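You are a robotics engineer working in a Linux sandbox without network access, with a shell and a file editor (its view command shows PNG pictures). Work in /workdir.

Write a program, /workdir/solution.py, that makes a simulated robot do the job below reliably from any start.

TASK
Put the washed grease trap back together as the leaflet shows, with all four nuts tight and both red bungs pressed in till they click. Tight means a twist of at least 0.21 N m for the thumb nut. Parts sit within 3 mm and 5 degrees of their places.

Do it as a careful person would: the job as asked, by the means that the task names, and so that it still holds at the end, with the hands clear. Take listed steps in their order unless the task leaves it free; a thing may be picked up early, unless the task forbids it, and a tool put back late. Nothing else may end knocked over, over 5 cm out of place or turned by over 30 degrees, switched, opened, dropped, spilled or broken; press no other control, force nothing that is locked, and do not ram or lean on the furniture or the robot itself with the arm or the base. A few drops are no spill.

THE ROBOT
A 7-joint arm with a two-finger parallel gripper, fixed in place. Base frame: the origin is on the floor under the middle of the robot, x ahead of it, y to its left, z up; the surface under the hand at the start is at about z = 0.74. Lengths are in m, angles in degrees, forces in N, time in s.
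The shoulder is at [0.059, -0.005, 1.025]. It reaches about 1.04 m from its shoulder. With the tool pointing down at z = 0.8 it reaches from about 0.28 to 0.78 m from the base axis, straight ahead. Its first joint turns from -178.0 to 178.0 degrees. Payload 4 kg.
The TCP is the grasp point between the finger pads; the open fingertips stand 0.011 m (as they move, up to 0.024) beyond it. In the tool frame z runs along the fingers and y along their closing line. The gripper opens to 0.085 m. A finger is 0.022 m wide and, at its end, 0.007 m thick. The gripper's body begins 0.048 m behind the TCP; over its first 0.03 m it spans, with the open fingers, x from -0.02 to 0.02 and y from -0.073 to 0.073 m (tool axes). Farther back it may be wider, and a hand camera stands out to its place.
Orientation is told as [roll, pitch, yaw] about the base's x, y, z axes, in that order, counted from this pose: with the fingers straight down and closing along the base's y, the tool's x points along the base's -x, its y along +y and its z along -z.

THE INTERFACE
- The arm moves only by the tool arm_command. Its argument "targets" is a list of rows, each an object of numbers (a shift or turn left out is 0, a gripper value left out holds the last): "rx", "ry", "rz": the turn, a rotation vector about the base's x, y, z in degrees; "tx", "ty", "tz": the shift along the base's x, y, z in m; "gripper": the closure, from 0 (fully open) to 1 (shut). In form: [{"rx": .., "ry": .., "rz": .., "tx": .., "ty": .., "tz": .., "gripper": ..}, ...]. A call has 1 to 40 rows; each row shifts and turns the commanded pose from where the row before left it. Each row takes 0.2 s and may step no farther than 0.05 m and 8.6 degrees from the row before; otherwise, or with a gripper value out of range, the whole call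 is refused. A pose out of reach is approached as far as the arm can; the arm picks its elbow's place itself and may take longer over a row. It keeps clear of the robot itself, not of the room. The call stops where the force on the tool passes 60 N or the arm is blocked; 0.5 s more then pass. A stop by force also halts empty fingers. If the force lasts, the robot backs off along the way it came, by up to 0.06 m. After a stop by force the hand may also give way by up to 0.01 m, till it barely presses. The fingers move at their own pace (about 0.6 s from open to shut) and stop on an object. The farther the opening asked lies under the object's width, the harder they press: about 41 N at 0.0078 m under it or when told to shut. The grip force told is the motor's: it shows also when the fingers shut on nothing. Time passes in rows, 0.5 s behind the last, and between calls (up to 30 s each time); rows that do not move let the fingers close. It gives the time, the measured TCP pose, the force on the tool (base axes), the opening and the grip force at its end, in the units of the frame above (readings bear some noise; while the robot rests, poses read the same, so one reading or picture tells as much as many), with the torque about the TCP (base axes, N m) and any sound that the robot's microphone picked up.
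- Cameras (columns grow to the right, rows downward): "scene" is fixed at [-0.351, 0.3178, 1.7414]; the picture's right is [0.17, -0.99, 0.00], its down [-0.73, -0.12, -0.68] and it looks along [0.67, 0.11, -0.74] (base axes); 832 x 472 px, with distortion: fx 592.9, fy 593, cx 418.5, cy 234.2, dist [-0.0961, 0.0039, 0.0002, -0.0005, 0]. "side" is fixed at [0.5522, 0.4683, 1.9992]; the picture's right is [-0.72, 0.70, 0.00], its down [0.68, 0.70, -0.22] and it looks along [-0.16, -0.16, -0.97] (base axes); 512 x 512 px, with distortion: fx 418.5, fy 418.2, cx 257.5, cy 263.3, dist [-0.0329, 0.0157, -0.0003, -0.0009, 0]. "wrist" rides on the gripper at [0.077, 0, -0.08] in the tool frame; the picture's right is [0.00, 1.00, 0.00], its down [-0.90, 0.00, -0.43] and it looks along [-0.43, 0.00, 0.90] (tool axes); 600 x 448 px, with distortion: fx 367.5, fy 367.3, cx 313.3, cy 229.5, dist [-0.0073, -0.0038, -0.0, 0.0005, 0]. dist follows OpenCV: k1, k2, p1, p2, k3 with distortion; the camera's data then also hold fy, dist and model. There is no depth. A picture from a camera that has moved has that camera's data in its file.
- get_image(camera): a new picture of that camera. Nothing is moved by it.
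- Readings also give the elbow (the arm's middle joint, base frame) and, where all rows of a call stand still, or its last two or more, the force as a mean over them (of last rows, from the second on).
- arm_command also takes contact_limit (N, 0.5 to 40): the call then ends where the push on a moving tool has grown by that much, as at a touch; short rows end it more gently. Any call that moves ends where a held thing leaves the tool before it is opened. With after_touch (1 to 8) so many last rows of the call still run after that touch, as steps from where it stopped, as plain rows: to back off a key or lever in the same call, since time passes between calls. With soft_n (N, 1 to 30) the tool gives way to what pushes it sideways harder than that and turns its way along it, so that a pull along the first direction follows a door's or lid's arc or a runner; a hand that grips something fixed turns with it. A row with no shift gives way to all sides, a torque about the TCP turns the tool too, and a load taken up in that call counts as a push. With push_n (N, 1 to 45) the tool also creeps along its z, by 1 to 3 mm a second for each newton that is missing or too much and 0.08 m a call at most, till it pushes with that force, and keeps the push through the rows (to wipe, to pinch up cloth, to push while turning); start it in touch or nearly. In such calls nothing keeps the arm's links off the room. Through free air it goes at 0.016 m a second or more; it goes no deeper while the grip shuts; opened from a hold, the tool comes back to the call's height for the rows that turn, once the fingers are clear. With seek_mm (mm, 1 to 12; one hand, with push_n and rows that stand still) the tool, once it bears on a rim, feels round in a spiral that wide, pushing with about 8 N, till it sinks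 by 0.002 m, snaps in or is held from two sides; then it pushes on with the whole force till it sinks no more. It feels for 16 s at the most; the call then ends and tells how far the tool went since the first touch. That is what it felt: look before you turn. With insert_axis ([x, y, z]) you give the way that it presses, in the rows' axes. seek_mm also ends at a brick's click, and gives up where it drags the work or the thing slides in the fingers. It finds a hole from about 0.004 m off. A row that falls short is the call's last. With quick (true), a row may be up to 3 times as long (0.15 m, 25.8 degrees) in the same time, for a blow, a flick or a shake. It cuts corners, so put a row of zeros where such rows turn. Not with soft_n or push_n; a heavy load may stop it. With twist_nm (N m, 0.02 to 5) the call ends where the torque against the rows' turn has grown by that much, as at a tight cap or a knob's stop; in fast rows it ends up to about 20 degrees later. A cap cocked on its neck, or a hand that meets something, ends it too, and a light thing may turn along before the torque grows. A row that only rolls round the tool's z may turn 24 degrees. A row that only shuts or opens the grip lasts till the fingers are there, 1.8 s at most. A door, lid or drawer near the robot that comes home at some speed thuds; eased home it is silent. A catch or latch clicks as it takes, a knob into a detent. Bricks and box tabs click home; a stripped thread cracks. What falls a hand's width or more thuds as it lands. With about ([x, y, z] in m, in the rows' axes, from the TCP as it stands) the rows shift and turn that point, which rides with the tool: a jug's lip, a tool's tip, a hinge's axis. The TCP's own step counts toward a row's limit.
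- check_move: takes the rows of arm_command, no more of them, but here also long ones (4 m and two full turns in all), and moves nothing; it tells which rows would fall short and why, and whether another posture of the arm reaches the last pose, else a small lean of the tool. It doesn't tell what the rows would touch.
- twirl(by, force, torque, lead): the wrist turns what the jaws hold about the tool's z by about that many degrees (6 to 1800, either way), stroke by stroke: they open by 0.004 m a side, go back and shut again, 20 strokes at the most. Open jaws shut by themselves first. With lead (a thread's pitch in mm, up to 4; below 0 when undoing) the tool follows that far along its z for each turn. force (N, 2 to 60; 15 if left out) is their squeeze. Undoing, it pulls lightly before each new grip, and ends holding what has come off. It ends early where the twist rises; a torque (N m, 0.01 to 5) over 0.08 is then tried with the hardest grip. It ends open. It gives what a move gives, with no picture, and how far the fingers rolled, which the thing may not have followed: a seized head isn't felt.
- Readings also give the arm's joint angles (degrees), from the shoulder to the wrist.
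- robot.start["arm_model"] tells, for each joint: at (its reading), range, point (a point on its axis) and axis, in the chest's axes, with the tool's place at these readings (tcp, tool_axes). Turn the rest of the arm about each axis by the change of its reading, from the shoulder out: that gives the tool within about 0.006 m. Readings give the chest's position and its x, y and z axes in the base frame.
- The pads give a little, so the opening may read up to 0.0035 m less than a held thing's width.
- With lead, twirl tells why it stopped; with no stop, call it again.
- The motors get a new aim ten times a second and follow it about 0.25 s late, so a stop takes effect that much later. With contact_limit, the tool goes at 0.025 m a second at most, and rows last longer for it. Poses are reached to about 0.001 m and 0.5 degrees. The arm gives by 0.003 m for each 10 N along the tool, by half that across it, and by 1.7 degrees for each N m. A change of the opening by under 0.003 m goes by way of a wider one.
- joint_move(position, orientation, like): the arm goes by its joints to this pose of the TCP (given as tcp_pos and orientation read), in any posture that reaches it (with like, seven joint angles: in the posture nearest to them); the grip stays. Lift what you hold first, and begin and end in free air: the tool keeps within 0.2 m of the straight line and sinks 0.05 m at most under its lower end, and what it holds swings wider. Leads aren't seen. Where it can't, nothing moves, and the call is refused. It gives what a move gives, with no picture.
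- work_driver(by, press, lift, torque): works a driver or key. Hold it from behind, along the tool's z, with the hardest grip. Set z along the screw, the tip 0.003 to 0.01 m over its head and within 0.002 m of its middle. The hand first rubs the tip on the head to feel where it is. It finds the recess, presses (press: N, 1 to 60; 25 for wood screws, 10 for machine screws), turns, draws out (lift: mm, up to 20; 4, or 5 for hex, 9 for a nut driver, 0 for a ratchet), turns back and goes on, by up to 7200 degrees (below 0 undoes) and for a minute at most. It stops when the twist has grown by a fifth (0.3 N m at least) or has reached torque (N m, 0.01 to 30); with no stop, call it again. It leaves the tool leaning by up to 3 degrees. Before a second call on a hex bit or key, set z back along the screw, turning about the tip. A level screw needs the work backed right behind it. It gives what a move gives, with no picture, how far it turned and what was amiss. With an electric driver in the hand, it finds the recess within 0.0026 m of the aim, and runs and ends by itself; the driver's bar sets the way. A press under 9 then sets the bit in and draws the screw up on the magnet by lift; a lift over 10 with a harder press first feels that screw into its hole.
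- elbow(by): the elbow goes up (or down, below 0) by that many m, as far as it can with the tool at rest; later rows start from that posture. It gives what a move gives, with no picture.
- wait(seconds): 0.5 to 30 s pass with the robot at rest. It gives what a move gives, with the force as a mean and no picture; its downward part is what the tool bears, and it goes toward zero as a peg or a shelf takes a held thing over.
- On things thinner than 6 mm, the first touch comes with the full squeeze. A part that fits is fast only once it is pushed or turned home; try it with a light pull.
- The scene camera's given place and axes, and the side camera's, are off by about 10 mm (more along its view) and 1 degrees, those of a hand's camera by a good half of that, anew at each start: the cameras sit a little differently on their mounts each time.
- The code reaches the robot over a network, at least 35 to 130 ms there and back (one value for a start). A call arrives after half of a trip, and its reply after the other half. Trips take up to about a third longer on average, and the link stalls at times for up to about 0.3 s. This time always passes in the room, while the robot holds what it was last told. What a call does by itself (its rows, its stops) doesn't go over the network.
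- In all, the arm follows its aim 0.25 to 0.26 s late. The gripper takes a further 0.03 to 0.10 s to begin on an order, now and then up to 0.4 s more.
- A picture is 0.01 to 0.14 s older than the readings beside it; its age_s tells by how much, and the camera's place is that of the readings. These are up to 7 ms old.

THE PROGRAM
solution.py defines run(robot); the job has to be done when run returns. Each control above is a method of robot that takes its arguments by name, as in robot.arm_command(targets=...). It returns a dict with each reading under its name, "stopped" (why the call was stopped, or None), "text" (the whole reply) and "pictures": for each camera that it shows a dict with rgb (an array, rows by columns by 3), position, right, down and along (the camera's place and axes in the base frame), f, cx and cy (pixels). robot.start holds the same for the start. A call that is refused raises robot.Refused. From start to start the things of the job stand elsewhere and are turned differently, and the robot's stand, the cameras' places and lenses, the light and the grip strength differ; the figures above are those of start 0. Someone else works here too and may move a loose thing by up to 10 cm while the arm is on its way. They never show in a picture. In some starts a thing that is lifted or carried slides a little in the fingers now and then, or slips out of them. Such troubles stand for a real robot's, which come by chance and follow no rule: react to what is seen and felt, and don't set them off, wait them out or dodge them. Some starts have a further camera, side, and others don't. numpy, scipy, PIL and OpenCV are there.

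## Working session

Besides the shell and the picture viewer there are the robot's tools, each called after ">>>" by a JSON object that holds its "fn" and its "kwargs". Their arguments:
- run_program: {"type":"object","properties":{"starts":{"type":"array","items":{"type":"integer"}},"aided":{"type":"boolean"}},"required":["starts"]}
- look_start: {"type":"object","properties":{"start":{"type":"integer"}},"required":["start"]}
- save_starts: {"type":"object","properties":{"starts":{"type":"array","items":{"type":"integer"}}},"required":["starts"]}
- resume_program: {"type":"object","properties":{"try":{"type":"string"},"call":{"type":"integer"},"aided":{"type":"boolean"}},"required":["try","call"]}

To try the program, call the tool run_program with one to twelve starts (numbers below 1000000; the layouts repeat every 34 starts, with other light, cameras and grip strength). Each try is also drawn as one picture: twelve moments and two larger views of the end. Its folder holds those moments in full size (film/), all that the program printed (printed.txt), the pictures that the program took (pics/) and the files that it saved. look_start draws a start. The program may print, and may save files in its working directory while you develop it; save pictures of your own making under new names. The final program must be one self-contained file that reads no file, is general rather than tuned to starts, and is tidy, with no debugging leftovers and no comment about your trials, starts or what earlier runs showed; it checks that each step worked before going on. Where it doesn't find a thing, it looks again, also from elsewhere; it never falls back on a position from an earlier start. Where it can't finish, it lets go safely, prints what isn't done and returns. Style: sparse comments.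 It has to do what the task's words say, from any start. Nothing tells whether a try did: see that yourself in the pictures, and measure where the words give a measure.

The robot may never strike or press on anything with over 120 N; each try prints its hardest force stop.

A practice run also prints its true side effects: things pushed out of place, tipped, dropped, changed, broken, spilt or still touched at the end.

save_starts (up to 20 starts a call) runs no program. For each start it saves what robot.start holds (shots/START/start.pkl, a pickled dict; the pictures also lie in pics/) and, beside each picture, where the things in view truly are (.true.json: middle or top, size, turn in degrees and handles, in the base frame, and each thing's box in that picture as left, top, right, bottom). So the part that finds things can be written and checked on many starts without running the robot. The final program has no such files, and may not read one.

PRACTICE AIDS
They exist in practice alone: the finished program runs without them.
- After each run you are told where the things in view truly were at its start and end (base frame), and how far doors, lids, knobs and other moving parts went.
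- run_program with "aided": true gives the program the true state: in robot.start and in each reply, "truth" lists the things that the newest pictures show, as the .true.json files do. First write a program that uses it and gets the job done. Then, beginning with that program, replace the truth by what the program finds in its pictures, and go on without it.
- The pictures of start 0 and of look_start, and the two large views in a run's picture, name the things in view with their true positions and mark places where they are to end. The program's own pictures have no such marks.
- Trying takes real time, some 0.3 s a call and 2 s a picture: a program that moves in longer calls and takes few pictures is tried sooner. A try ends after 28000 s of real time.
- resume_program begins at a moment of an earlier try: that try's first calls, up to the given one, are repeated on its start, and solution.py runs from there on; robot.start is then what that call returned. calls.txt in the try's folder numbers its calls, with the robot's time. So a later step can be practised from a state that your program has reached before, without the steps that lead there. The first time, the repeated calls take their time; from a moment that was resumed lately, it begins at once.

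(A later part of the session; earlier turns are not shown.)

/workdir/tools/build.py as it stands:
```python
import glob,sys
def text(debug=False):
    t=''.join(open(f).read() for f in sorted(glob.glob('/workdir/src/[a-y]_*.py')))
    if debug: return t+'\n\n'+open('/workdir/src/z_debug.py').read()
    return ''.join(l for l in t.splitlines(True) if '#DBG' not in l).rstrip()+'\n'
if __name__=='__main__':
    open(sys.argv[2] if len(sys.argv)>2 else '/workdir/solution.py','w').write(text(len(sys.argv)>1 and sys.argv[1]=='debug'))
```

```bash
cd /workdir; ls; wc -l src/*.py; cat tools/op.sh; cat tools/res.py
```

```text
pics
runs
shots
solution.py
src
start0
tools
v
    97 src/a_core.py
   345 src/b_shapes.py
   413 src/c_vision.py
   242 src/d_arm.py
   435 src/e_scene.py
   476 src/f_hand.py
   276 src/g_job.py
    63 src/z_debug.py
  2347 total
#!/bin/bash
cd /workdir; L=($(ls v/w[0-9]*.pkl | sed 's/[^0-9]//g' | sort -n)); [ $# -gt 0 ] && L=($@); n=$(( (${#L[@]}+1)/2 ))
(python3 tools/offplan.py ${L[@]:0:$n} > /tmp/o1 2>&1 & python3 tools/offplan.py ${L[@]:$n} > /tmp/o2 2>&1; wait); cat /tmp/o1 /tmp/o2 | sed -E 's/ [a-z]{3}[0-9](\([-0-9,]*\))?( |$)/ /g; s/ [a-z]{3}[0-9](\([-0-9,]*\))?( |$)/ /g;s/ blu13 / /' | cut -c1-300
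# usage: res.py [exp.py] RUN:CALL[:COUNT] ...   builds a debug solution that resumes at these snapshots
import sys,pickle,base64;sys.path.insert(0,'/workdir/tools')
import build
S=[];exp=''
for a in sys.argv[1:]:
    if a.endswith('.py'): exp+=open(a).read();continue
    r,c,*n=a.split(':');L=pickle.load(open('/workdir/runs/%s/log.pkl'%r.replace('_','_start'),'rb'))
    st=min(L['snaps'],key=lambda s:abs(s['call']-int(c)));st['count']=int(n[0]) if n else 99;st['name']=r;S.append(st);print(r,'call',st['call'],'left',st['left'])
open('/workdir/solution.py','w').write(build.text(True).replace('RESUME=None','RESUME=%r'%base64.b64encode(pickle.dumps(S)).decode())+'\n'+exp)
```

```bash
cd /workdir; export OMP_NUM_THREADS=1 OPENBLAS_NUM_THREADS=1; python3 tools/build.py debug; cp -r src v/src_027; (bash tools/op.sh > /tmp/op.txt 2>&1 &) ; cat src/f_hand.py
```

```text
# ---------------------------------------------------------------- ways to hold the parts

TILTS = (0, -8, 8, -16, 16, -24, 24, -32, 32, -40, 40, -48, -56)
SPARES = (18 * MM, 7 * MM)
LET_GO = 5 * MM
SQUEEZE = 9 * MM
HOME = 2.5 * MM


def leaning(tilt):
    return abs(tilt) * (0.2 if tilt > 0 else 0.12)


class Hold:
    """Where the pads meet a part (mm): its width there, the band of heights that bears and the fingertips' heights."""

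    def __init__(self, width, band, tips, yaw=0, slides=(0,), rolls=(0,)):
        self.width, self.band, self.tips = width * MM, np.array(band) * MM, np.array(tips) * MM
        self.yaw, self.slides, self.rolls = yaw, np.array(slides) * MM, rolls

    def grasp(self, tilt, tip, slide=0.0, roll=0.0):
        """The tool's pose in the part's frame, with the bearing patch of the pads on the part's axis."""
        axes = tool_axes(0, tilt, roll)
        pad = apply(axes, grid(np.linspace(-11, 11, 12) * MM, [0], tip_length(self.width) - np.arange(37) * MM))
        lift = tip - pad[:, 2].min()
        patch = pad[(pad[:, 2] + lift >= self.band[0]) & (pad[:, 2] + lift <= self.band[1])].mean(0)
        return turn(Z * self.yaw) @ shift((slide - patch[0], -patch[1], lift)) @ axes

    def weakness(self, grasp):
        """The cost of bearing on only a short length of a round part, allowing for a miss of 2 mm."""
        x, _, z = apply(inverse(grasp), grid((-2 * MM, 2 * MM), [0], np.arange(*self.band, 0.25 * MM))).T
        bite = 0.25 * ((np.abs(x) < 11 * MM) & (z < tip_length(self.width))).reshape(2, -1).sum(1).min()
        return 5 * max(0.0, 7 - bite) if bite >= 3 else np.inf


PLATE_SLIDES, SMALL_SLIDES = (0, -20, 20, -40, 40), (0, -3, 3, -6, 6)
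HOLDS = {
    STANDPIPE: Hold(31.7, (30, 66), (40, 48)),
    CARTRIDGE: Hold(25, (72, 88), (66,)),
    BELL: Hold(15.6, (44, 66), (46.5,)),
    ORANGE: Hold(4, (0, 102), (74, 82), 90, PLATE_SLIDES),
    BLUE: Hold(4, (0, 102), (82, 88), 90),
    BLACK: Hold(4, (78, 102), (82, 88), 90, PLATE_SLIDES),
    BASKET: Hold(5.8, (94, 100), (80,), 90, rolls=(0, -15, 15, -30, 30)),
    LID: Hold(9.4, (34, 43), (20,), rolls=(0, -15, 15, -30, 30)),
    COLLAR: Hold(17.5, (0, 9), (1.3,), slides=SMALL_SLIDES),
    NUT: Hold(27.5, (4, 15), (1.8, 5, 9), slides=SMALL_SLIDES),
    BUNG: Hold(31.3, (9, 21), (8.5, 11, 15), slides=SMALL_SLIDES),
}
SQUAT = (COLLAR, NUT, BUNG)
FALLEN_HOLDS = {**HOLDS, BELL: Hold(54.6, (4, 44), ()), CARTRIDGE: Hold(23.6, (40, 70), ())}
SELF_RIGHTING = {COLLAR: 35, NUT: 30, BUNG: 22, BELL: 18}
FALLEN = 20


@functools.lru_cache(None)
def grasps_for(shape, angle):
    """Grasps for an upright part, or to set a fallen one down tipped by an angle; each with its cost, in order."""
    if angle is None:
        hold = HOLDS[shape]
        grasps = [(leaning(tilt) + 0.2 * abs(roll) + (0.6 * abs(slide) + tip - hold.tips[0]) / MM,
                   hold.grasp(tilt, tip, slide, roll))
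                  for tilt, tip, slide, roll in grid(TILTS, hold.tips, hold.slides, hold.rolls)]
    else:
        hold = FALLEN_HOLDS[shape]
        axis, tip = shift(Z * hold.band.mean()) @ turn(-Y * angle), tip_length(hold.width)
        grasps = [(leaning(tilt) + 0.6 * abs(x) + 0.3 * (12 - depth),
                   axis @ tool_axes(0, tilt) @ shift((x * MM, 0, depth * MM - tip)))
                  for tilt, x, depth in grid(TILTS, (0, -4, 4, -8, 8), (1, 3, 5, 8, 12))]
        room = clearance([grasp for _, grasp in grasps], hand_balls(hold.width + 4 * MM), [Thing(shape, np.eye(4))])
        grasps = itertools.compress(grasps, room > 0)
    grasps = [(cost + (0 if shape.period else hold.weakness(grasp)), grasp) for cost, grasp in grasps]
    return sorted((pair for pair in grasps if np.isfinite(pair[0])), key=first)


@functools.lru_cache(None)
def spins(shape):
    return np.array([turn(Z * yaw) for yaw in range(0, 360, shape.period or 10)])


def crowding(room):
    return np.where(room > 0, 30 * ramp(room, 8 * MM, 0) ** 2 + 3 * ramp(room, 0.02, 0), np.inf)


class Seat:
    """Where a part belongs (mm, in its base's frame) and at which heights above that it may catch on the way down."""

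    def __init__(self, shape, base, x, y, z, gates, mark=None, angle=None):
        self.shape, self.base, self.mark, self.angle = shape, base, mark, angle
        self.hold = (HOLDS if angle is None else FALLEN_HOLDS)[shape]
        self.rests = spins(shape) if angle is None else spins(shape)[::2] @ resting(shape, angle)
        self.local, self.gates = shift(np.array([x, y, z]) * MM), np.array(gates) * MM

    @property
    def pose(self):
        return self.base.pose @ self.local

    @property
    def targets(self):
        return self.pose @ self.rests

    @property
    def hover(self):
        return self.gates[0] + 12 * MM

    @property
    def perches(self):
        return [apply(self.pose, Z * height) for height in (0, *self.gates)]

    def miss(self, thing):
        return thing.place - self.pose[:3, 3]


Plan = collections.namedtuple("Plan", "cost thing pose seat grasp opening drag", defaults=(np.inf, *[None] * 6))


def nudges_for(seat):
    """Small shifts to try, nearest first, where a part catches on its way in."""
    if seat.shape in (ORANGE, BLUE, BLACK):
        steps = [(x, y, yaw) for size in (1, 2) for x, y, yaw in
                 size * np.array([(0, 1.8, 0), (0, -1.8, 0), (2, 0, 0), (-2, 0, 0), (0, 0, 1.5), (0, 0, -1.5)])]
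    else:
        size = 1.2 if seat.mark or seat.shape is LID else 2
        steps = [*circle(6) * size, *circle(12) * 2 * size]
        if seat.shape is LID:
            steps[6:6] = [(*step[:2], yaw) for step in (0 * X, *circle(4) * size) for yaw in (-0.5, 0.5)]
    return seat.pose @ [stand(x * MM, y * MM, 0, yaw) for x, y, yaw in [0 * X, *steps]] @ inverse(seat.pose)


# ---------------------------------------------------------------- picking and placing

class Hand:
    def __init__(self, scene):
        self.scene, self.arm = scene, scene.arm
        self.shape = self.hold = self.grip = self.trace = self.origin = self.dropped = None

    def costs(self, poses, heights, balls, things, lenience=MM, lift=raised):
        """How awkward it is to come down to each tool pose; infinite where it cannot be done."""
        top = lift(poses, max(heights))
        cost = self.arm.strain(poses, 5 * lenience) + self.arm.strain(top, 0.045) / 2
        cost += np.maximum(norm(self.arm.wrist(top)) - FARTHEST, 0) / lenience
        fine = np.isfinite(cost)
        if fine.any():
            path = np.concatenate([lift(poses[fine], height) for height in heights])
            cost[fine] += crowding(clearance(path, balls, things, 0.02).reshape(len(heights), -1).min(0))
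        return cost

    def placing_costs(self, seat, grasp):
        poses = seat.targets @ grasp
        balls = hand_balls(seat.hold.width + 2 * LET_GO * (seat.shape is NUT))
        heights = np.linspace(0, seat.hover, int(seat.hover / 0.03) + 2)
        cost = self.costs(poses, heights, balls, self.scene.things(), 2.5 * MM if seat.shape.period else MM)
        if seat.shape is NUT and seat.mark:
            room = np.array([turning_room(cost, index) for index in range(len(cost))])
            cost = np.where(room >= 50, 1500 / (np.minimum(room, 240) + 1), np.inf)
        return poses, cost

    def plan_move(self, thing, seat, toll, best):
        """The best grasp both to take a thing and to seat it, if with the toll that beats the best plan so far."""
        width, others, twins = seat.hold.width, self.scene.things(thing), thing.pose @ spins(thing.shape)
        if thing.shape in REVERSIBLE and seat.angle is not None:
            twins = np.vstack([twins, twins @ reversal(thing.shape)])
        for oddness, grasp in grasps_for(thing.shape, seat.angle):
            rise = twins[:, 2] @ grasp
            fine = (rise[:, 2] < -0.45) & (np.abs(rise[:, 1]) < (0.6 if thing.shape.period else 0.1))
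            fine &= rise[:, 3] + rise[:, 2] * tip_length(width) - np.abs(rise[:, 0]) * 0.01 > thing.bottom
            poses, placing = twins[fine], None
            for extra, spare in zip((0, 4), SPARES):
                base = toll + oddness + extra + (placing or 0)
                if base >= best.cost or not len(poses):
                    break
                balls = np.vstack([hand_balls(width + spare), hand_balls(width)])
                cost = base + self.costs(poses @ grasp, (0, 0.012, 0.035, 0.06), balls, others, MM, drawn_back)
                if cost.min() < best.cost and placing is None:
                    placing = self.placing_costs(seat, grasp)[1].min()
                    cost += placing
                if cost.min() < best.cost:
                    best = Plan(cost.min(), thing, poses[cost.argmin()], seat, grasp, width + spare)
        return best

    def rightable(self, seat, others):
        """For each way to lay a part on a spot, whether the hand then has room to lean toward its top."""
        poses = np.array([shift(apply(target, Z * seat.hold.band.mean())) @ tool_axes(heading(target[:, 2]), -45)
                          for target in seat.targets]) @ shift(-Z * 0.02)
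        return self.costs(poses, (0, 0.06), hand_balls(seat.hold.width + SPARES[0]), others) < 12

    def plan_detour(self, thing, toll, best):
        """A move to a free spot, on which a fallen part is also turned toward upright."""
        angles = [None]
        if slant(thing.pose) > FALLEN:
            angles = {0, SELF_RIGHTING.get(thing.shape, 0), 90, 132 if thing.shape is BELL else 180}
            angles = sorted({wrap(side * angle) for angle in angles for side in (1, -1)
                             if angle < slant(thing.pose) + 30}, key=abs)
        for angle, spot in itertools.product(angles, self.free_spots(thing)):
            seat = Seat(thing.shape, spot, 0, 0, 0, [20], angle=angle)
            if abs(angle or 0) == 90:
                seat.rests = seat.rests[self.rightable(seat, self.scene.things(thing))]
            if len(seat.rests):
                best = self.plan_move(thing, seat, toll + 10 + 0.7 * abs(angle or 0), best)
        return best

    def plan_drag(self, thing, seat, toll, best):
        """A slide of a small part into the open, under the shut fingers, after which it can be taken."""
        others = self.scene.things(thing)
        steps, table = circle(16) * 0.022, inverse(self.scene.bench.pose)
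        paths = thing.middle + steps[:, None] * np.linspace(0, 1, 6)[:, None]
        low, high = (np.min([other.distance(paths + Z * rise, thing.bottom + 2 * MM + rise) for other in others], axis=0)
                     for rise in (0, 0.05))
        radius = thing.shape.solids[:, 3].max()
        free = (low.min(1) > np.minimum(low[:, 0] - MM, radius)) & (apply(table, paths[:, -1])[:, 0] > radius + 5 * MM)
        room = np.minimum(low[:, -1], 0.035) + 0.5 * np.minimum(high[:, -1], 0.08)
        for step in steps[free][np.argsort(-room[free])][:4:3]:
            moved, bound = Thing(thing.shape, shift(step) @ thing.pose), Plan(best.cost)
            after = self.plan_detour(moved, toll + 12, self.plan_move(moved, seat, 12, bound))
            if after.thing or np.isinf(best.cost):
                pose = self.fingertip_pose(np.r_[thing.middle[:2], thing.spans()[1].max()] + step / 8, others, step)
                if pose is not None:
                    best = Plan(min(after.cost, 500), thing, grasp=pose, drag=step)
        return best

    def plan(self, parts, seat, drags=0):
        """The next move toward getting one of the parts onto the seat."""
        best, toll = Plan(), np.inf
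        for oddness, grasp in grasps_for(seat.shape, None):
            if oddness < toll:
                toll = min(toll, oddness + self.placing_costs(seat, grasp)[1].min())
        for thing in parts:
            if slant(thing.pose) < FALLEN or thing.shape.period:
                best = self.plan_move(thing, seat, 0, best)
        for thing in parts:
            if best.cost > toll + 10 and not thing.shape.period:
                best = self.plan_detour(thing, toll, best)
            if best.cost > toll + 12 + 10 * drags and thing.shape in SQUAT:
                best = self.plan_drag(thing, seat, toll, best)
        if not best.thing:
            raise Failed("the hand cannot get at it")
        return best

    def fingertip_pose(self, point, others, step=0 * X):
        """The tool's pose with the shut fingers' end on a point, from where they can also move by a step."""
        options = []
        for tilt in TILTS:
            end = X * 0.01 * np.sign(tilt) + Z * tip_length(0)
            poses = shift(point) @ spins(BUNG) @ tool_axes(0, tilt) @ shift(-end)
            cost = sum(self.costs(shift(way) @ poses, (3 * MM, 0.03), hand_balls(0), others) for way in (0 * X, step))
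            options.append((cost.min() + 2 * leaning(tilt), poses[cost.argmin()]))
        cost, pose = min(options, key=first)
        return pose if np.isfinite(cost) else None

    def drag(self, pose, step):
        arm = self.arm
        self.scene.travel(raised(pose, 0.03), 0.0)
        if not arm.settle(raised(pose, 4 * MM)) and arm.feel(raised(pose, -5 * MM), 2.5):
            arm.follow([], rest=3, push_n=4)
            arm.follow([shift(step) @ arm.aim], step=3 * MM, push_n=4)
        self.back_off(0.06)

    def pick(self, plan):
        """Takes a thing; false if it turns out not to be where it was."""
        arm, scene, thing, grasp, opening = self.arm, self.scene, plan.thing, plan.grasp, plan.opening
        thing.pose, width = plan.pose, plan.seat.hold.width
        scene.travel(drawn_back(thing.pose @ grasp, 0.06), opening)
        views = []
        for height in (0.03, 0, 0):
            views.append(scene.look())
            seen = scene.refine(thing, views)
            if not seen or norm(seen.middle - thing.middle) > 5 * MM:
                return self.back_off(0.07)
            thing.pose = seen.pose
            if height and thing.shape in SQUAT:
                scene.track_trays(views, (14, 8, 4))
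                if clearance([thing.pose @ grasp], hand_balls(opening), scene.trays())[0] < 0:
                    return self.back_off(0.07)
            goal = drawn_back(thing.pose @ grasp, height)
            if norm(goal[:3, 3] - arm.pose[:3, 3]) > 0.7 * MM and arm.feel(goal, 4, 2):
                if arm.pose[2, 3] > goal[2, 3] + 1.5 * MM:
                    return self.back_off(0.07)
        arm.set_gap(max(0.0, width - SQUEEZE))
        if abs(arm.gap - width) > 2.5 * MM:
            arm.set_gap(opening)
            return self.back_off(0.07)
        scene.loose.remove(thing)
        self.shape, self.hold = thing.shape, plan.seat.hold
        self.carry(self.squeezed(thing, inverse(grasp)))
        self.origin, self.trace = self.held(), traced(self.held(), scene.look())
        log("grip", arm.gap / MM, arm.reading["grip_force"], len(self.trace.edges), self.held())  #DBG
        if arm.feel(raised(arm.aim, 0.012), 9, 0) or (thing.shape in SQUAT and arm.bears(2.2)):
            arm.follow([self.tool_for(self.origin.pose)])
            raise Stuck("it is stuck")
        arm.follow([raised(arm.aim, 0.04)], step=0.015)
        return True

    def carry(self, grip):
        arm, balls, self.grip = self.arm, self.shape.balls, grip
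        arm.load, arm.foot = np.c_[apply(grip, balls[:, :3]), balls[:, 3]], grip[:3, 3]
        arm.least_gap = (self.hold.width + arm.asked_gap) / 2

    def squeezed(self, thing, planned):
        """The part's pose in the hand, once the pads have centred and squared it."""
        pinch = Z * self.hold.band[1]
        drift = apply(inverse(self.arm.pose) @ thing.pose, pinch) - apply(planned, pinch)
        rock = turn_between(planned, inverse(self.arm.pose) @ thing.pose)
        return shift(drift * (1, 0, 1)) @ swing(apply(planned, pinch), rock * Y) @ planned

    def back_off(self, height):
        self.arm.follow([(raised if self.shape else drawn_back)(self.arm.aim, height)], step=0.02, rest=2)
        return False

    def held(self):
        return Thing(self.shape, self.arm.pose @ self.grip)

    def tool_for(self, target, height=0.0):
        return raised(target, height) @ inverse(self.grip)

    def height_over(self, target):
        return self.held().place[2] - target[2, 3]

    def rises(self, target):
        """How high each point of the held part is over its place."""
        return apply(self.held().pose - target, self.shape.balls[:, :3])[:, 2]

    def check_grip(self, *guesses):
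        """Follows the part if it has slid between the pads or swung on its handle; returns the view."""
        view, held, hangs = self.scene.look(), self.held(), self.shape in (BASKET, LID)
        pinch, across = apply(view.tool, Z * (0.006 if hangs else 0.014)), view.tool[:3, 1]
        along = unit(np.cross(across, Z))
        up = np.cross(along, across)
        moves = freedom(pinch, (0.4, 0.3, 2), (1.2 if hangs else 0.3, 1, 0.3), np.c_[along, across, up])

        def tried(pose, size=1.0):
            return fit(Thing(self.trace, pose), [view], moves * size, (), (5, 3))

        best, score = _, still = tried(held.pose, np.array([0.3, 1, 0.06, 0.25 if hangs else 1, 0.1, 1]))
        slides = grid((0, 2, -2, 4, 6, 8, 11, 14, 17, 20), (0, -4, 4, -9, 9), (0, -4, 4, -8, 8) if hangs else [0])
        slid = [shift(-up * drop * MM) @ swing(pinch, across * rock + along * roll) @ held.pose
                for drop, rock, roll in slides]
        for seen, worth in map(tried, slid + [pose for pose in guesses if norm(pose[:3, 3] - held.place) < 0.024]):
            worth -= 3 * norm(seen.place - held.place)
            if worth > max(score + 0.01, still + 0.13, 0.3):
                best, score = seen, worth
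        log("in hand", (best.place - held.place) / MM, slant(best.pose), still, score, held)  #DBG
        if score > still:
            self.carry(inverse(view.tool) @ best.pose)
            log("SLID", self.held())  #DBG
        return view

    def bring(self, seat):
        """Carries the held part over its seat; returns the pose that it is to end in."""
        scene = self.scene
        for _ in range(3):
            poses, cost = self.placing_costs(seat, inverse(self.grip))
            if not np.isfinite(cost.min()):
                raise Failed("it cannot be put in place the way it is held")
            cost += [norm(turn_between(self.arm.aim, pose)) / 200 for pose in poses]
            over = raised(poses[cost.argmin()], seat.hover)
            scene.travel(self.aside(over) if seat.mark else over)
            view = self.check_grip()
            if seat.base is not scene.tank or self.shape is LID or scene.track_tank([view], [self.held()]):
                break
            log("TANK LOST")  #DBG
            scene.find_tank_again()
        if seat.mark:
            self.aim_at_mark(seat, view)
        return seat.targets[cost.argmin()]

    def aside(self, pose):
        """A pose near by from which the camera sees past the held part to what is under it."""
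        back, balls = unit(pose[:3, 0] * (-1, -1, 0)), np.vstack([hand_balls(self.arm.gap), self.arm.load])
        poses = [self.arm.drawn_in(shift((back * away + Z * rise) * MM) @ pose)
                 for rise, away in itertools.product((12, 25, 40), (35, 27, 19))]
        return poses[clearance(poses, balls, self.scene.things(), 5 * MM).argmax()]

    def aim_at_mark(self, seat, view):
        mark = Thing(seat.mark, seat.pose @ shift(-Z * (seat.mark.height if seat.mark is COLLAR else seat.local[2, 3])))
        seen, score = fit(mark, [view], freedom(mark.place, (0.8, 0.8, 0)), [self.held()], (7, 4, 3))
        log("mark", (seen.place - mark.place) / MM, score)  #DBG
        if score > 0.4:
            seat.local = inverse(seat.base.pose) @ shift(seen.place - mark.place) @ seat.pose

    def lower(self, target, seat, near):
        """Lets the part down until it bears, feeling about where it catches; returns the target as it was found."""
        arm = self.arm
        for gate, floor in zip(seat.gates, [*(seat.gates[1:] + 7 * MM), -3 * MM]):
            if self.height_over(target) > gate + 3 * MM:
                arm.settle(self.tool_for(target, gate + 3 * MM))
            trials = iter(nudges_for(seat) @ target)
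            for limit in (4, 8, 8, 8, 9):
                if not arm.feel(self.tool_for(target, floor), limit):
                    break
                if self.height_over(target) > near:
                    across = arm.pose[:3, 1]
                    self.check_grip(*(swing(target[:3, 3], across * rock) @ target for rock in range(-9, 10, 3)))
                if self.height_over(target) <= near:
                    return target
                log("caught at", self.height_over(target) / MM, self.rises(target).max() / MM, arm.force, self.held())  #DBG
                if not seat.mark and self.rises(target).max() > gate - 8 * MM:
                    target = self.peck(target, trials)
                elif self.height_over(target) > gate - 5 * MM and limit > 4:
                    target = self.seek(target)
        return target

    def seek(self, target):
        arm = self.arm
        arm.follow([], rest=3, push_n=8, seek_mm=4, insert_axis=[0, 0, -1])
        arm.aim = raised(arm.aim, -2 * MM * (not arm.reading["stopped"]))
        arm.follow([raised(arm.aim, 2 * MM)])
        arm.relax()
        log("seek", (self.held().place - target[:3, 3]) / MM, arm.force, self.held())  #DBG
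        arm.aim = arm.pose
        return shift((self.held().place - target[:3, 3]) * (1, 1, 0)) @ target

    def peck(self, target, trials):
        """Tries other targets until the part sinks; the lid stays cocked, so that its low end keeps its studs."""
        arm, rock = self.arm, turn_between(target, self.held().pose) * (1, 1, 0)
        cocked = swing(target[:3, 3], rock * (self.shape is LID))
        rises = self.rises(cocked @ target)
        height, lift = rises.max(), np.ptp(rises) + 3 * MM
        for trial in trials:
            arm.follow([raised(arm.aim, lift), self.tool_for(cocked @ trial, height + 3 * MM)], rest=2)
            arm.settle(self.tool_for(cocked @ trial, height + 2 * MM))
            arm.feel(self.tool_for(cocked @ trial, height - 4 * MM), 5)
            if self.height_over(target) < height - 2.5 * MM:
                log("pecked in", (trial[:3, 3] - target[:3, 3]) / MM, turn_between(target, trial))  #DBG
                return trial
            lift = 3 * MM
        raise Failed("it does not go in")

    def release(self):
        self.dropped, self.shape = self.held(), None
        self.arm.unload()
        self.arm.set_gap(self.hold.width + LET_GO)
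        return self.dropped

    def set_down(self, seat):
        self.arm.feel(self.tool_for(self.bring(seat), -0.01), 3)
        return self.release()

    def put_back(self):
        """Returns the held part to where it was taken from, or at least onto whatever is under it."""
        target = self.origin.pose
        try:
            if norm(self.held().place - self.origin.place) > 0.02:
                self.back_off(max(0.0, min(0.13, TABLE + 0.15 - self.held().bottom)))
                self.scene.travel(self.tool_for(target, 0.05))
                self.check_grip()
            self.lower(target, Seat(self.shape, self.origin, 0, 0, 0, [14]), 6 * MM)
        except Slipped:
            pass
        except Failed:
            self.arm.least_gap = -1.0
            self.arm.feel(raised(self.arm.aim, TABLE - self.held().bottom), 3)

    def free_spots(self, thing):
        """Clear spots on the table or the small tray where a part can be stood, each facing away from the robot."""
        scene, others = self.scene, self.scene.things(thing)
        cells = apply(scene.bench.pose, grid(np.arange(0.08, 0.5, 0.02), np.arange(-0.5, 0.51, 0.02), [0.01]))
        low = np.min([other.distance(cells, TABLE + 6 * MM) for other in others], axis=0) - max(0.016, thing.shape.extent / 2)
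        high = np.min([other.distance(cells + Z * 0.06, TABLE + 0.03) for other in others], axis=0)
        away = cells - self.arm.shoulder
        cost = np.abs(norm(away[:, :2]) - 0.48) - 2 * np.minimum(high, 0.14) - 4 * np.minimum(low, 0.03)
        for tray in scene.trays():
            if tray.shape is not TRAYS[-1]:
                low[tray.distance(cells - Z * 8 * MM) < 0] = 0
        spots = []
        for index in np.argsort(cost):
            if low[index] > 0.01 and len(spots) < 3 and all(norm(cells[index] - spot.place) > 0.1 for spot in spots):
                spots.append(Thing(BENCH, stand(*cells[index, :2], scene.floor_under(cells[index]), heading(away[index]))))
        return spots


def turning_room(cost, index):
    """Degrees that the hand can turn clockwise from one of evenly spaced yaws."""
    clear = np.roll(cost, -index - 1)[::-1] < 25
    return (np.argmin(np.r_[clear, False]) - 1) * 360 / len(cost)
```

```bash
cd /workdir; cat src/g_job.py src/z_debug.py
```

```text
# ---------------------------------------------------------------- the thumb nuts

PITCH = 1.25 * MM
TIGHT = 0.21
FREE_RUN = 1800


class NutDriver:
    """Runs one nut down its stud in strokes about the stud's axis, leaning where the arm is short."""

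    def __init__(self, hand, seat):
        self.hand, self.arm, self.seat = hand, hand.arm, seat
        self.place = self.stance = None

    def turned(self, angle, sink=0.0, step=8.2):
        count = int(abs(angle) / step) + 1
        return [raised(swing(self.place, -Z * angle * t) @ self.arm.aim, -sink * t) for t in np.arange(1, count + 1) / count]

    def room(self):
        poses = np.array([swing(self.place, -Z * angle) @ self.arm.aim for angle in range(10, 271, 10)])
        clear = np.isfinite(self.arm.strain(poses)) & (clearance(poses, hand_balls(0.036), self.hand.scene.things()) > MM)
        return 10 * int(np.argmin(np.r_[clear, False]))

    def start(self, target):
        """Turns the held nut onto the stud until it withstands a light pull."""
        arm, hand = self.arm, self.hand
        for nudge in nudges_for(self.seat)[:7]:
            trial = nudge @ target
            if self.place is not None:
                hand.back_off(0.012)
                hand.check_grip()
                hand.scene.travel(hand.tool_for(trial, 0.02))
            arm.settle(hand.tool_for(trial, 10 * MM))
            if not arm.feel(hand.tool_for(trial, 2 * MM), 3):
                raise Failed("it missed the stud")
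            self.place = hand.held().place
            angle = min(self.room(), 150)
            log("nut touch", (self.place - trial[:3, 3]) / MM, angle, hand.held())  #DBG
            arm.follow([raised(arm.aim, -1.7 * MM)], rest=1)
            arm.follow(self.turned(angle, PITCH * angle / 360), rest=1, twist_nm=0.25)
            self.place, height = hand.held().place, arm.pose[2, 3]
            arm.follow([raised(arm.aim, height + 2.5 * MM - arm.aim[2, 3])], rest=2)
            log("pull", arm.force, (arm.pose[2, 3] - height) / MM, hand.held())  #DBG
            if arm.pose[2, 3] < height + MM:
                arm.follow([raised(arm.aim, -2.5 * MM)])
                return
        raise Failed("it does not take the thread")

    def centre(self):
        nut, scene = Thing(NUT, shift(self.place)), self.hand.scene
        seen, score = fit(nut, [scene.look()], freedom(self.place, (2, 2, 0)), (), (8, 4, 3))
        log("centre", (seen.place - self.place) / MM, score, seen)  #DBG
        if score > 0.45:
            self.place = seen.place

    def best_stance(self):
        """The grasp, about the nut's foot, from which the longest stroke can be made."""
        options = []
        for tilt in TILTS:
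            poses, cost = self.hand.placing_costs(self.seat, HOLDS[NUT].grasp(tilt, MM))
            options.append((cost.min() + 0.15 * abs(tilt), shift(-self.seat.pose[:3, 3]) @ poses[cost.argmin()]))
        return min(options, key=first)[1]

    def stroke(self, angle, squeeze, twist, step=8.2):
        """Grips, turns, opens and goes back; returns whether the twist was reached, and the angle turned."""
        arm, width = self.arm, HOLDS[NUT].width
        arm.set_gap(width - squeeze)
        if abs(arm.gap - width) > 2 * MM:
            raise Failed("it came off the stud")
        begin, left = arm.aim, max(0.0, self.place[2] - self.seat.pose[2, 3])
        stop = arm.follow(self.turned(angle, min(left, PITCH * angle / 360), step), twist_nm=twist)
        if stop:
            angle = (10 - turn_between(begin, arm.pose)[2]) % 360 - 10
        log("stroke", twist, angle, bool(stop), arm.force, arm.gap / MM, left / MM, Thing(NUT, shift(self.place)))  #DBG
        self.place = self.place - Z * min(left, PITCH * angle / 360)
        astray = norm(arm.force[:2]) > 4
        arm.set_gap(0.038)
        arm.follow([*self.turned(-angle)[:-1], shift(self.place) @ self.stance], rest=2)
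        if astray:
            self.centre()
            arm.settle(shift(self.place) @ self.stance)
        return "torque" in (stop or ""), angle

    def run_down(self, place):
        """Spins the nut down with a light grip, then pulls it tight; true once it has withstood the twist twice."""
        self.place, self.stance = place, self.best_stance()
        self.hand.back_off(0.025)
        self.hand.scene.travel(raised(shift(self.place) @ self.stance, 0.025), 0.038)
        self.centre()
        self.arm.settle(shift(self.place) @ self.stance)
        length, total, resisted = max(30, self.room() // 30 * 30), 0, False
        while total < 1.7 * FREE_RUN:
            firm = resisted or total + length / 2 > FREE_RUN
            resisted, angle = self.stroke(length, SQUEEZE if firm else 3.5 * MM, 0.18 if firm else 0.14)
            total += max(angle, 30)
            if firm and resisted:
                for twist in TIGHT + np.array([0.09, 0.05, 0.025, 0.01]):
                    if all(self.stroke(min(length, 60), SQUEEZE, float(twist), 6.1)[0] for _ in range(2)):
                        log("NOTE tight", twist, total)  #DBG
                        return True
        return False


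# ---------------------------------------------------------------- the job

PATIENCE = 4000
PRESS = 40


def leaflet_steps(tank):
    over_rim = RIM - 7
    steps = [Seat(STANDPIPE, tank, SOCKETS["standpipe"], 0, 7, [over_rim, 18]),
             Seat(CARTRIDGE, tank, SOCKETS["cartridge"], 0, 7, [over_rim, 18]),
             Seat(BELL, tank, SOCKETS["standpipe"], 0, 39, [RIM - 39, 34])]
    steps += [Seat(shape, tank, SLOTS[shape.colour], 0, 7, [over_rim, 93]) for shape in (ORANGE, BLUE, BLACK)]
    steps += [Seat(BASKET, tank, -89.5, 0, 7, [over_rim]), Seat(LID, tank, 0, 0, RIM, [20])]
    steps += [Seat(COLLAR, tank, x, y, RIM + 3, [17], STUD) for x, y in STUDS]
    steps += [Seat(NUT, tank, x, y, RIM + 12, [8], COLLAR) for x, y in STUDS[[0, 3, 1, 2]]]
    return steps + [Seat(BUNG, tank, x, 0, RIM + 1.4, [7], PORT) for x in PORTS]


class Job:
    def __init__(self, robot):
        self.arm = Arm(robot)
        self.scene = Scene(self.arm)
        self.hand = Hand(self.scene)
        self.steps = []

    def fetch(self, seat):
        """Gets a part for the seat into the hand, first moving it into the open or upright where that is needed."""
        scene, hand, drags = self.scene, self.hand, 0
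        for _ in range(10):
            if self.arm.reading["t"] > PATIENCE:
                raise Failed("it is taking too long")
            if not scene.parts(seat.shape) and not scene.search(seat.shape, scene.table_cells(), 6):
                raise Failed("it is nowhere to be seen")
            plan = hand.plan(scene.parts(seat.shape), seat, drags)
            thing = plan.thing
            describe(plan, seat)  #DBG
            if plan.drag is not None:
                hand.drag(plan.grasp, plan.drag)
                drags += 1
            elif hand.pick(plan):
                if plan.seat is seat:
                    return
                thing, hand.dropped = hand.set_down(plan.seat), None
                hand.back_off(0.06)
            scene.find_again(thing)
        raise Failed("it could not be picked up")

    def clicked(self):
        return "snap" in self.arm.heard or "click" in self.arm.heard

    def press_bung(self, seat):
        """Presses straight down on the bung with the shut fingers, in its middle and then all round, until it clicks."""
        arm, hand = self.arm, self.hand
        head = apply(seat.pose, Z * BUNG.height)
        for offset in (0 * X, *apply(turn(Z * heading(arm.shoulder - head)), circle(3) * 8 * MM)):
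            pose = None if self.clicked() else hand.fingertip_pose(head + offset, self.scene.things())
            if pose is None:
                continue
            hand.back_off(0.04)
            self.scene.travel(raised(pose, 0.025), 0.0)
            arm.settle(raised(pose, 0.01))
            arm.feel(raised(pose, -5 * MM), 3)
            touch = arm.aim
            for _ in range(14):
                if self.clicked() or arm.force[2] > PRESS:
                    break
                arm.follow([shift(arm.force * (1, 1, 0) / SIDE_STIFFNESS - Z * 3.5 * MM) @ arm.aim], rest=1)
            log("pressed", arm.heard, (arm.pose[:3, 3] - pose[:3, 3]) / MM, arm.force)  #DBG
            arm.follow([raised(touch, 5 * MM)])
        return self.clicked()

    def insert(self, seat):
        """Puts the held part onto its seat."""
        hand = self.hand
        target = hand.bring(seat)
        self.arm.heard = ""
        if seat.shape is NUT:
            NutDriver(hand, seat).start(target)
            return
        near = 6 * MM if seat.shape is BUNG else HOME
        target = hand.lower(target, seat, near)
        log("seated", hand.height_over(target) / MM, self.arm.force, hand.held())  #DBG
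        if hand.height_over(target) > near and hand.rises(target).max() > seat.gates[-1] - 4 * MM:
            raise Failed("it does not go in")

    def fit_part(self, seat):
        """Fetches a part, seats it, lets it go and makes it fast; true if it was felt to be home."""
        fast = False
        try:
            self.fetch(seat)
            self.insert(seat)
        except Stuck:
            if norm(seat.miss(self.hand.origin)[:2]) > 5 * MM:
                raise
            fast = True
        part = self.hand.release()
        if seat.shape is NUT:
            return NutDriver(self.hand, seat).run_down(part.place)
        if seat.shape is BUNG:
            return self.press_bung(seat) or fast
        return abs(seat.miss(part)[2]) < HOME

    def attempt(self, seat):
        """One go at fitting a part; returns what went wrong, or None."""
        scene, hand = self.scene, self.hand
        hand.dropped = None
        try:
            felt, fault = self.fit_part(seat), "it is not home"
        except Failed as failure:
            log("NOTE fault", str(failure), hand.shape and hand.held())  #DBG
            felt, fault = False, str(failure)
            if hand.shape and not isinstance(failure, Slipped):
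                hand.put_back()
            if hand.shape:
                hand.release()
        if not hand.dropped:
            return fault
        hand.back_off(max(0.07, min(seat.hover, 0.97 - self.arm.pose[2, 3])))
        if norm(seat.miss(hand.dropped)[:2]) < 0.02:
            views = [scene.look()]
            if seat.shape is not LID:
                scene.track_tank(views, [Thing(seat.shape, seat.pose)])
            thing = Thing(seat.shape, seat.pose)
            if (felt or seat.shape not in (NUT, BUNG)) and scene.confirm(thing, views, 1 if felt else 2):
                scene.mounted.append(thing)
                return None
            log("NOT CONFIRMED")  #DBG
        scene.find_again(hand.dropped, seat.perches)
        for thing in scene.loose:
            if felt and thing.shape is seat.shape and norm(seat.miss(thing)) < 3 * MM and slant(thing.pose) < 4:
                scene.loose.remove(thing)
                scene.mounted.append(thing)
                return None
        return fault

    def mount(self, seat):
        log("=====", seat.shape.name)  #DBG
        idle = 0
        for _ in range(6):
            fault = self.attempt(seat)
            if not fault:
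                return
            if not self.hand.dropped:
                idle += 1
                if idle > 1:
                    break
                for thing in self.scene.parts(seat.shape)[:1]:
                    self.scene.find_again(thing)
        raise Failed(f"{seat.shape.name}: {fault}")

    def assemble(self):
        self.scene.survey()
        self.steps = leaflet_steps(self.scene.tank)
        while self.steps:
            snapshot(self)  #DBG
            self.mount(self.steps[0])
            self.steps.pop(0)

    def withdraw(self):
        arm = self.arm
        with contextlib.suppress(Failed):
            self.scene.travel(arm.drawn_in(raised(arm.aim, max(0.0, TABLE + 0.3 - arm.aim[2, 3]))))


def run(robot):
    job = Job(robot)
    try:
        job.assemble()
        print("The grease trap is back together.")
    except Failed as failure:
        left = [seat.shape.name for seat in job.steps] or ["all parts"]
        print(f"Not done ({failure}). Still to fit: {', '.join(left)}.")
    job.withdraw()
# ================= debug layer
import pickle, time, traceback, base64
class D: robot=None; job=None; calls=0; views=[]; truth=[]; t=0; snaps=[]; pic=None; f=None; hist=[]
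RESUME=None
def _true(th):
    c=[t for t in D.truth if th.shape.name.split()[0] in t['name'].split()]
    if not c: return '<?>'
    t=min(c,key=lambda t:norm(th.middle-t['centre']));e=(th.middle-t['centre'])*1000
    return '<err %.1f %.1f %.1f t%d>'%(*e,t['tilt']) if norm(e)<60 else '<far>'
def _fmt(a):
    if isinstance(a,Thing): return _true(a)
    if isinstance(a,(float,np.floating)): return '%.3g'%a if abs(a)>=.1 else '%.3f'%a
    if isinstance(a,(list,tuple,np.ndarray)): return '['+' '.join(_fmt(x) for x in a)+']'
    return str(a)
def log(*a): print('%d v%d %.0fs'%(D.calls,len(D.views)-1,D.t),*map(_fmt,a))
def describe(p,seat):
    t=p.thing
    if p.drag is not None: return log('NOTE chosen DRAG',p.cost,p.drag/MM,t.middle,slant(t.pose))
    w=p.pose@p.grasp
    log(('' if p.seat is seat else 'NOTE via %s '%p.seat.angle)+'chosen',p.cost,'tilt',int(round(np.degrees(np.arcsin(-w[2,0])))),p.grasp[:3,3]/MM,p.opening/MM,t.middle,slant(t.pose))
def trace(arm,rows,limits):
    r=arm.reading;heard=''.join(l for l in r['text'].splitlines() if 'heard' in l)
    D.f.write('%d %.1f n%d %s p%s miss%s %s F%s T%s g%.1f/%.0f j%s %s %s\n'%(D.calls,r['t'],len(rows),limits or '',r['tcp_pos'],np.round((arm.pose[:3,3]-arm.aim[:3,3])*1000,1),np.round(turn_between(arm.aim,arm.pose),1),arm.force,r['torque'],arm.gap*1000,r['grip_force'],np.round(r['joint angles']).astype(int),heard,r['stopped'] or ''))
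    s=r['stopped'] or ''.join(l for l in r['text'].splitlines() if 'out of reach' in l)[44:]
    if heard or (s and 'changed by as much' not in s and 'torque grew' not in s): log('!!',heard,s[:150],arm.force,arm.gap*1000)
def _dump(L): return [(t.shape.name,TRAYS.index(t.shape) if t.shape in TRAYS else 0,t.pose) for t in L if t]
def _load(L):
    S={s.name:s for s in (*PARTS,TANK,LEAFLET,BENCH)}
    return [Thing(TRAYS[i] if n=='tray' else S[n],p) for n,i,p in L]
def keep(arm,view):
    h=D.job.hand
    D.views.append(dict({k:v for k,v in D.pic.items() if k!='rgb'},call=D.calls,tool=view.tool,gap=view.gap,things=_dump(D.job.scene.things()),truth=D.truth,held=h.shape and (h.shape.name,h.grip)))
def snapshot(job):
    s=job.scene
    D.snaps.append(dict(call=D.calls,tank=s.tank.pose,fixtures=_dump(s.fixtures),loose=_dump(s.loose),mounted=_dump(s.mounted),left=len(job.steps),offset=job.arm.camera.offset,white=job.arm.camera.white,aim=job.arm.aim,asked=job.arm.asked_gap,model=D.robot.start['arm_model']))
class Spy:
    def __init__(s,r): s.r=r;s.start=dict(r.start);s.Refused=r.Refused
    def __getattr__(s,n):
        def f(**k):
            r=getattr(s.r,n)(**k);D.calls+=1;D.t=r.get('t',D.t)
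            if r.get('truth'): D.truth=r['truth'];D.hist.append((D.calls,D.t,r.get('tcp_pos'),r.get('orientation'),r.get('finger_gap'),r['truth']))
            if n=='get_image': D.pic=r['pictures'][k['camera']]
            return r
        return f
_init=Job.__init__
def _spy_init(self,robot): D.job=self;_init(self,robot)
Job.__init__=_spy_init
_run=run
def run(robot):
    D.robot=Spy(robot);D.f=open('trace.txt','w');t0=time.time()
    try:
        if RESUME:
            r=D.robot.wait(seconds=.5);st=D.st=min(pickle.loads(base64.b64decode(RESUME)),key=lambda s:norm(s['aim'][:3,3]-r['tcp_pos']));D.calls=st['call']+1;D.robot.start=dict(r,arm_model=st['model'])
            def survey(s):
                a=s.arm;a.camera.offset,a.camera.white,a.aim,a.asked_gap=st['offset'],st['white'],st['aim'],st['asked']
                s.tank=Thing(TANK,st['tank']);s.fixtures,s.loose,s.mounted=(_load(st[k]) for k in ('fixtures','loose','mounted'));s.bench=s.fixtures[0];s.look()
            Scene.survey=survey;steps=leaflet_steps
            globals()['leaflet_steps']=lambda tank:steps(tank)[-st['left']:][:st.get('count',99)]
        _run(D.robot)
    except Exception: log('EXC',traceback.format_exc())
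    D.f.close();c=D.job.arm.camera
    pickle.dump(dict(views=D.views,snaps=D.snaps,offset=c.offset,white=c.white,hist=D.hist),open('log.pkl','wb'))
    print('.'*2600);log('END left',len(D.job.steps or []),'real',time.time()-t0,'cpu',time.process_time())
```

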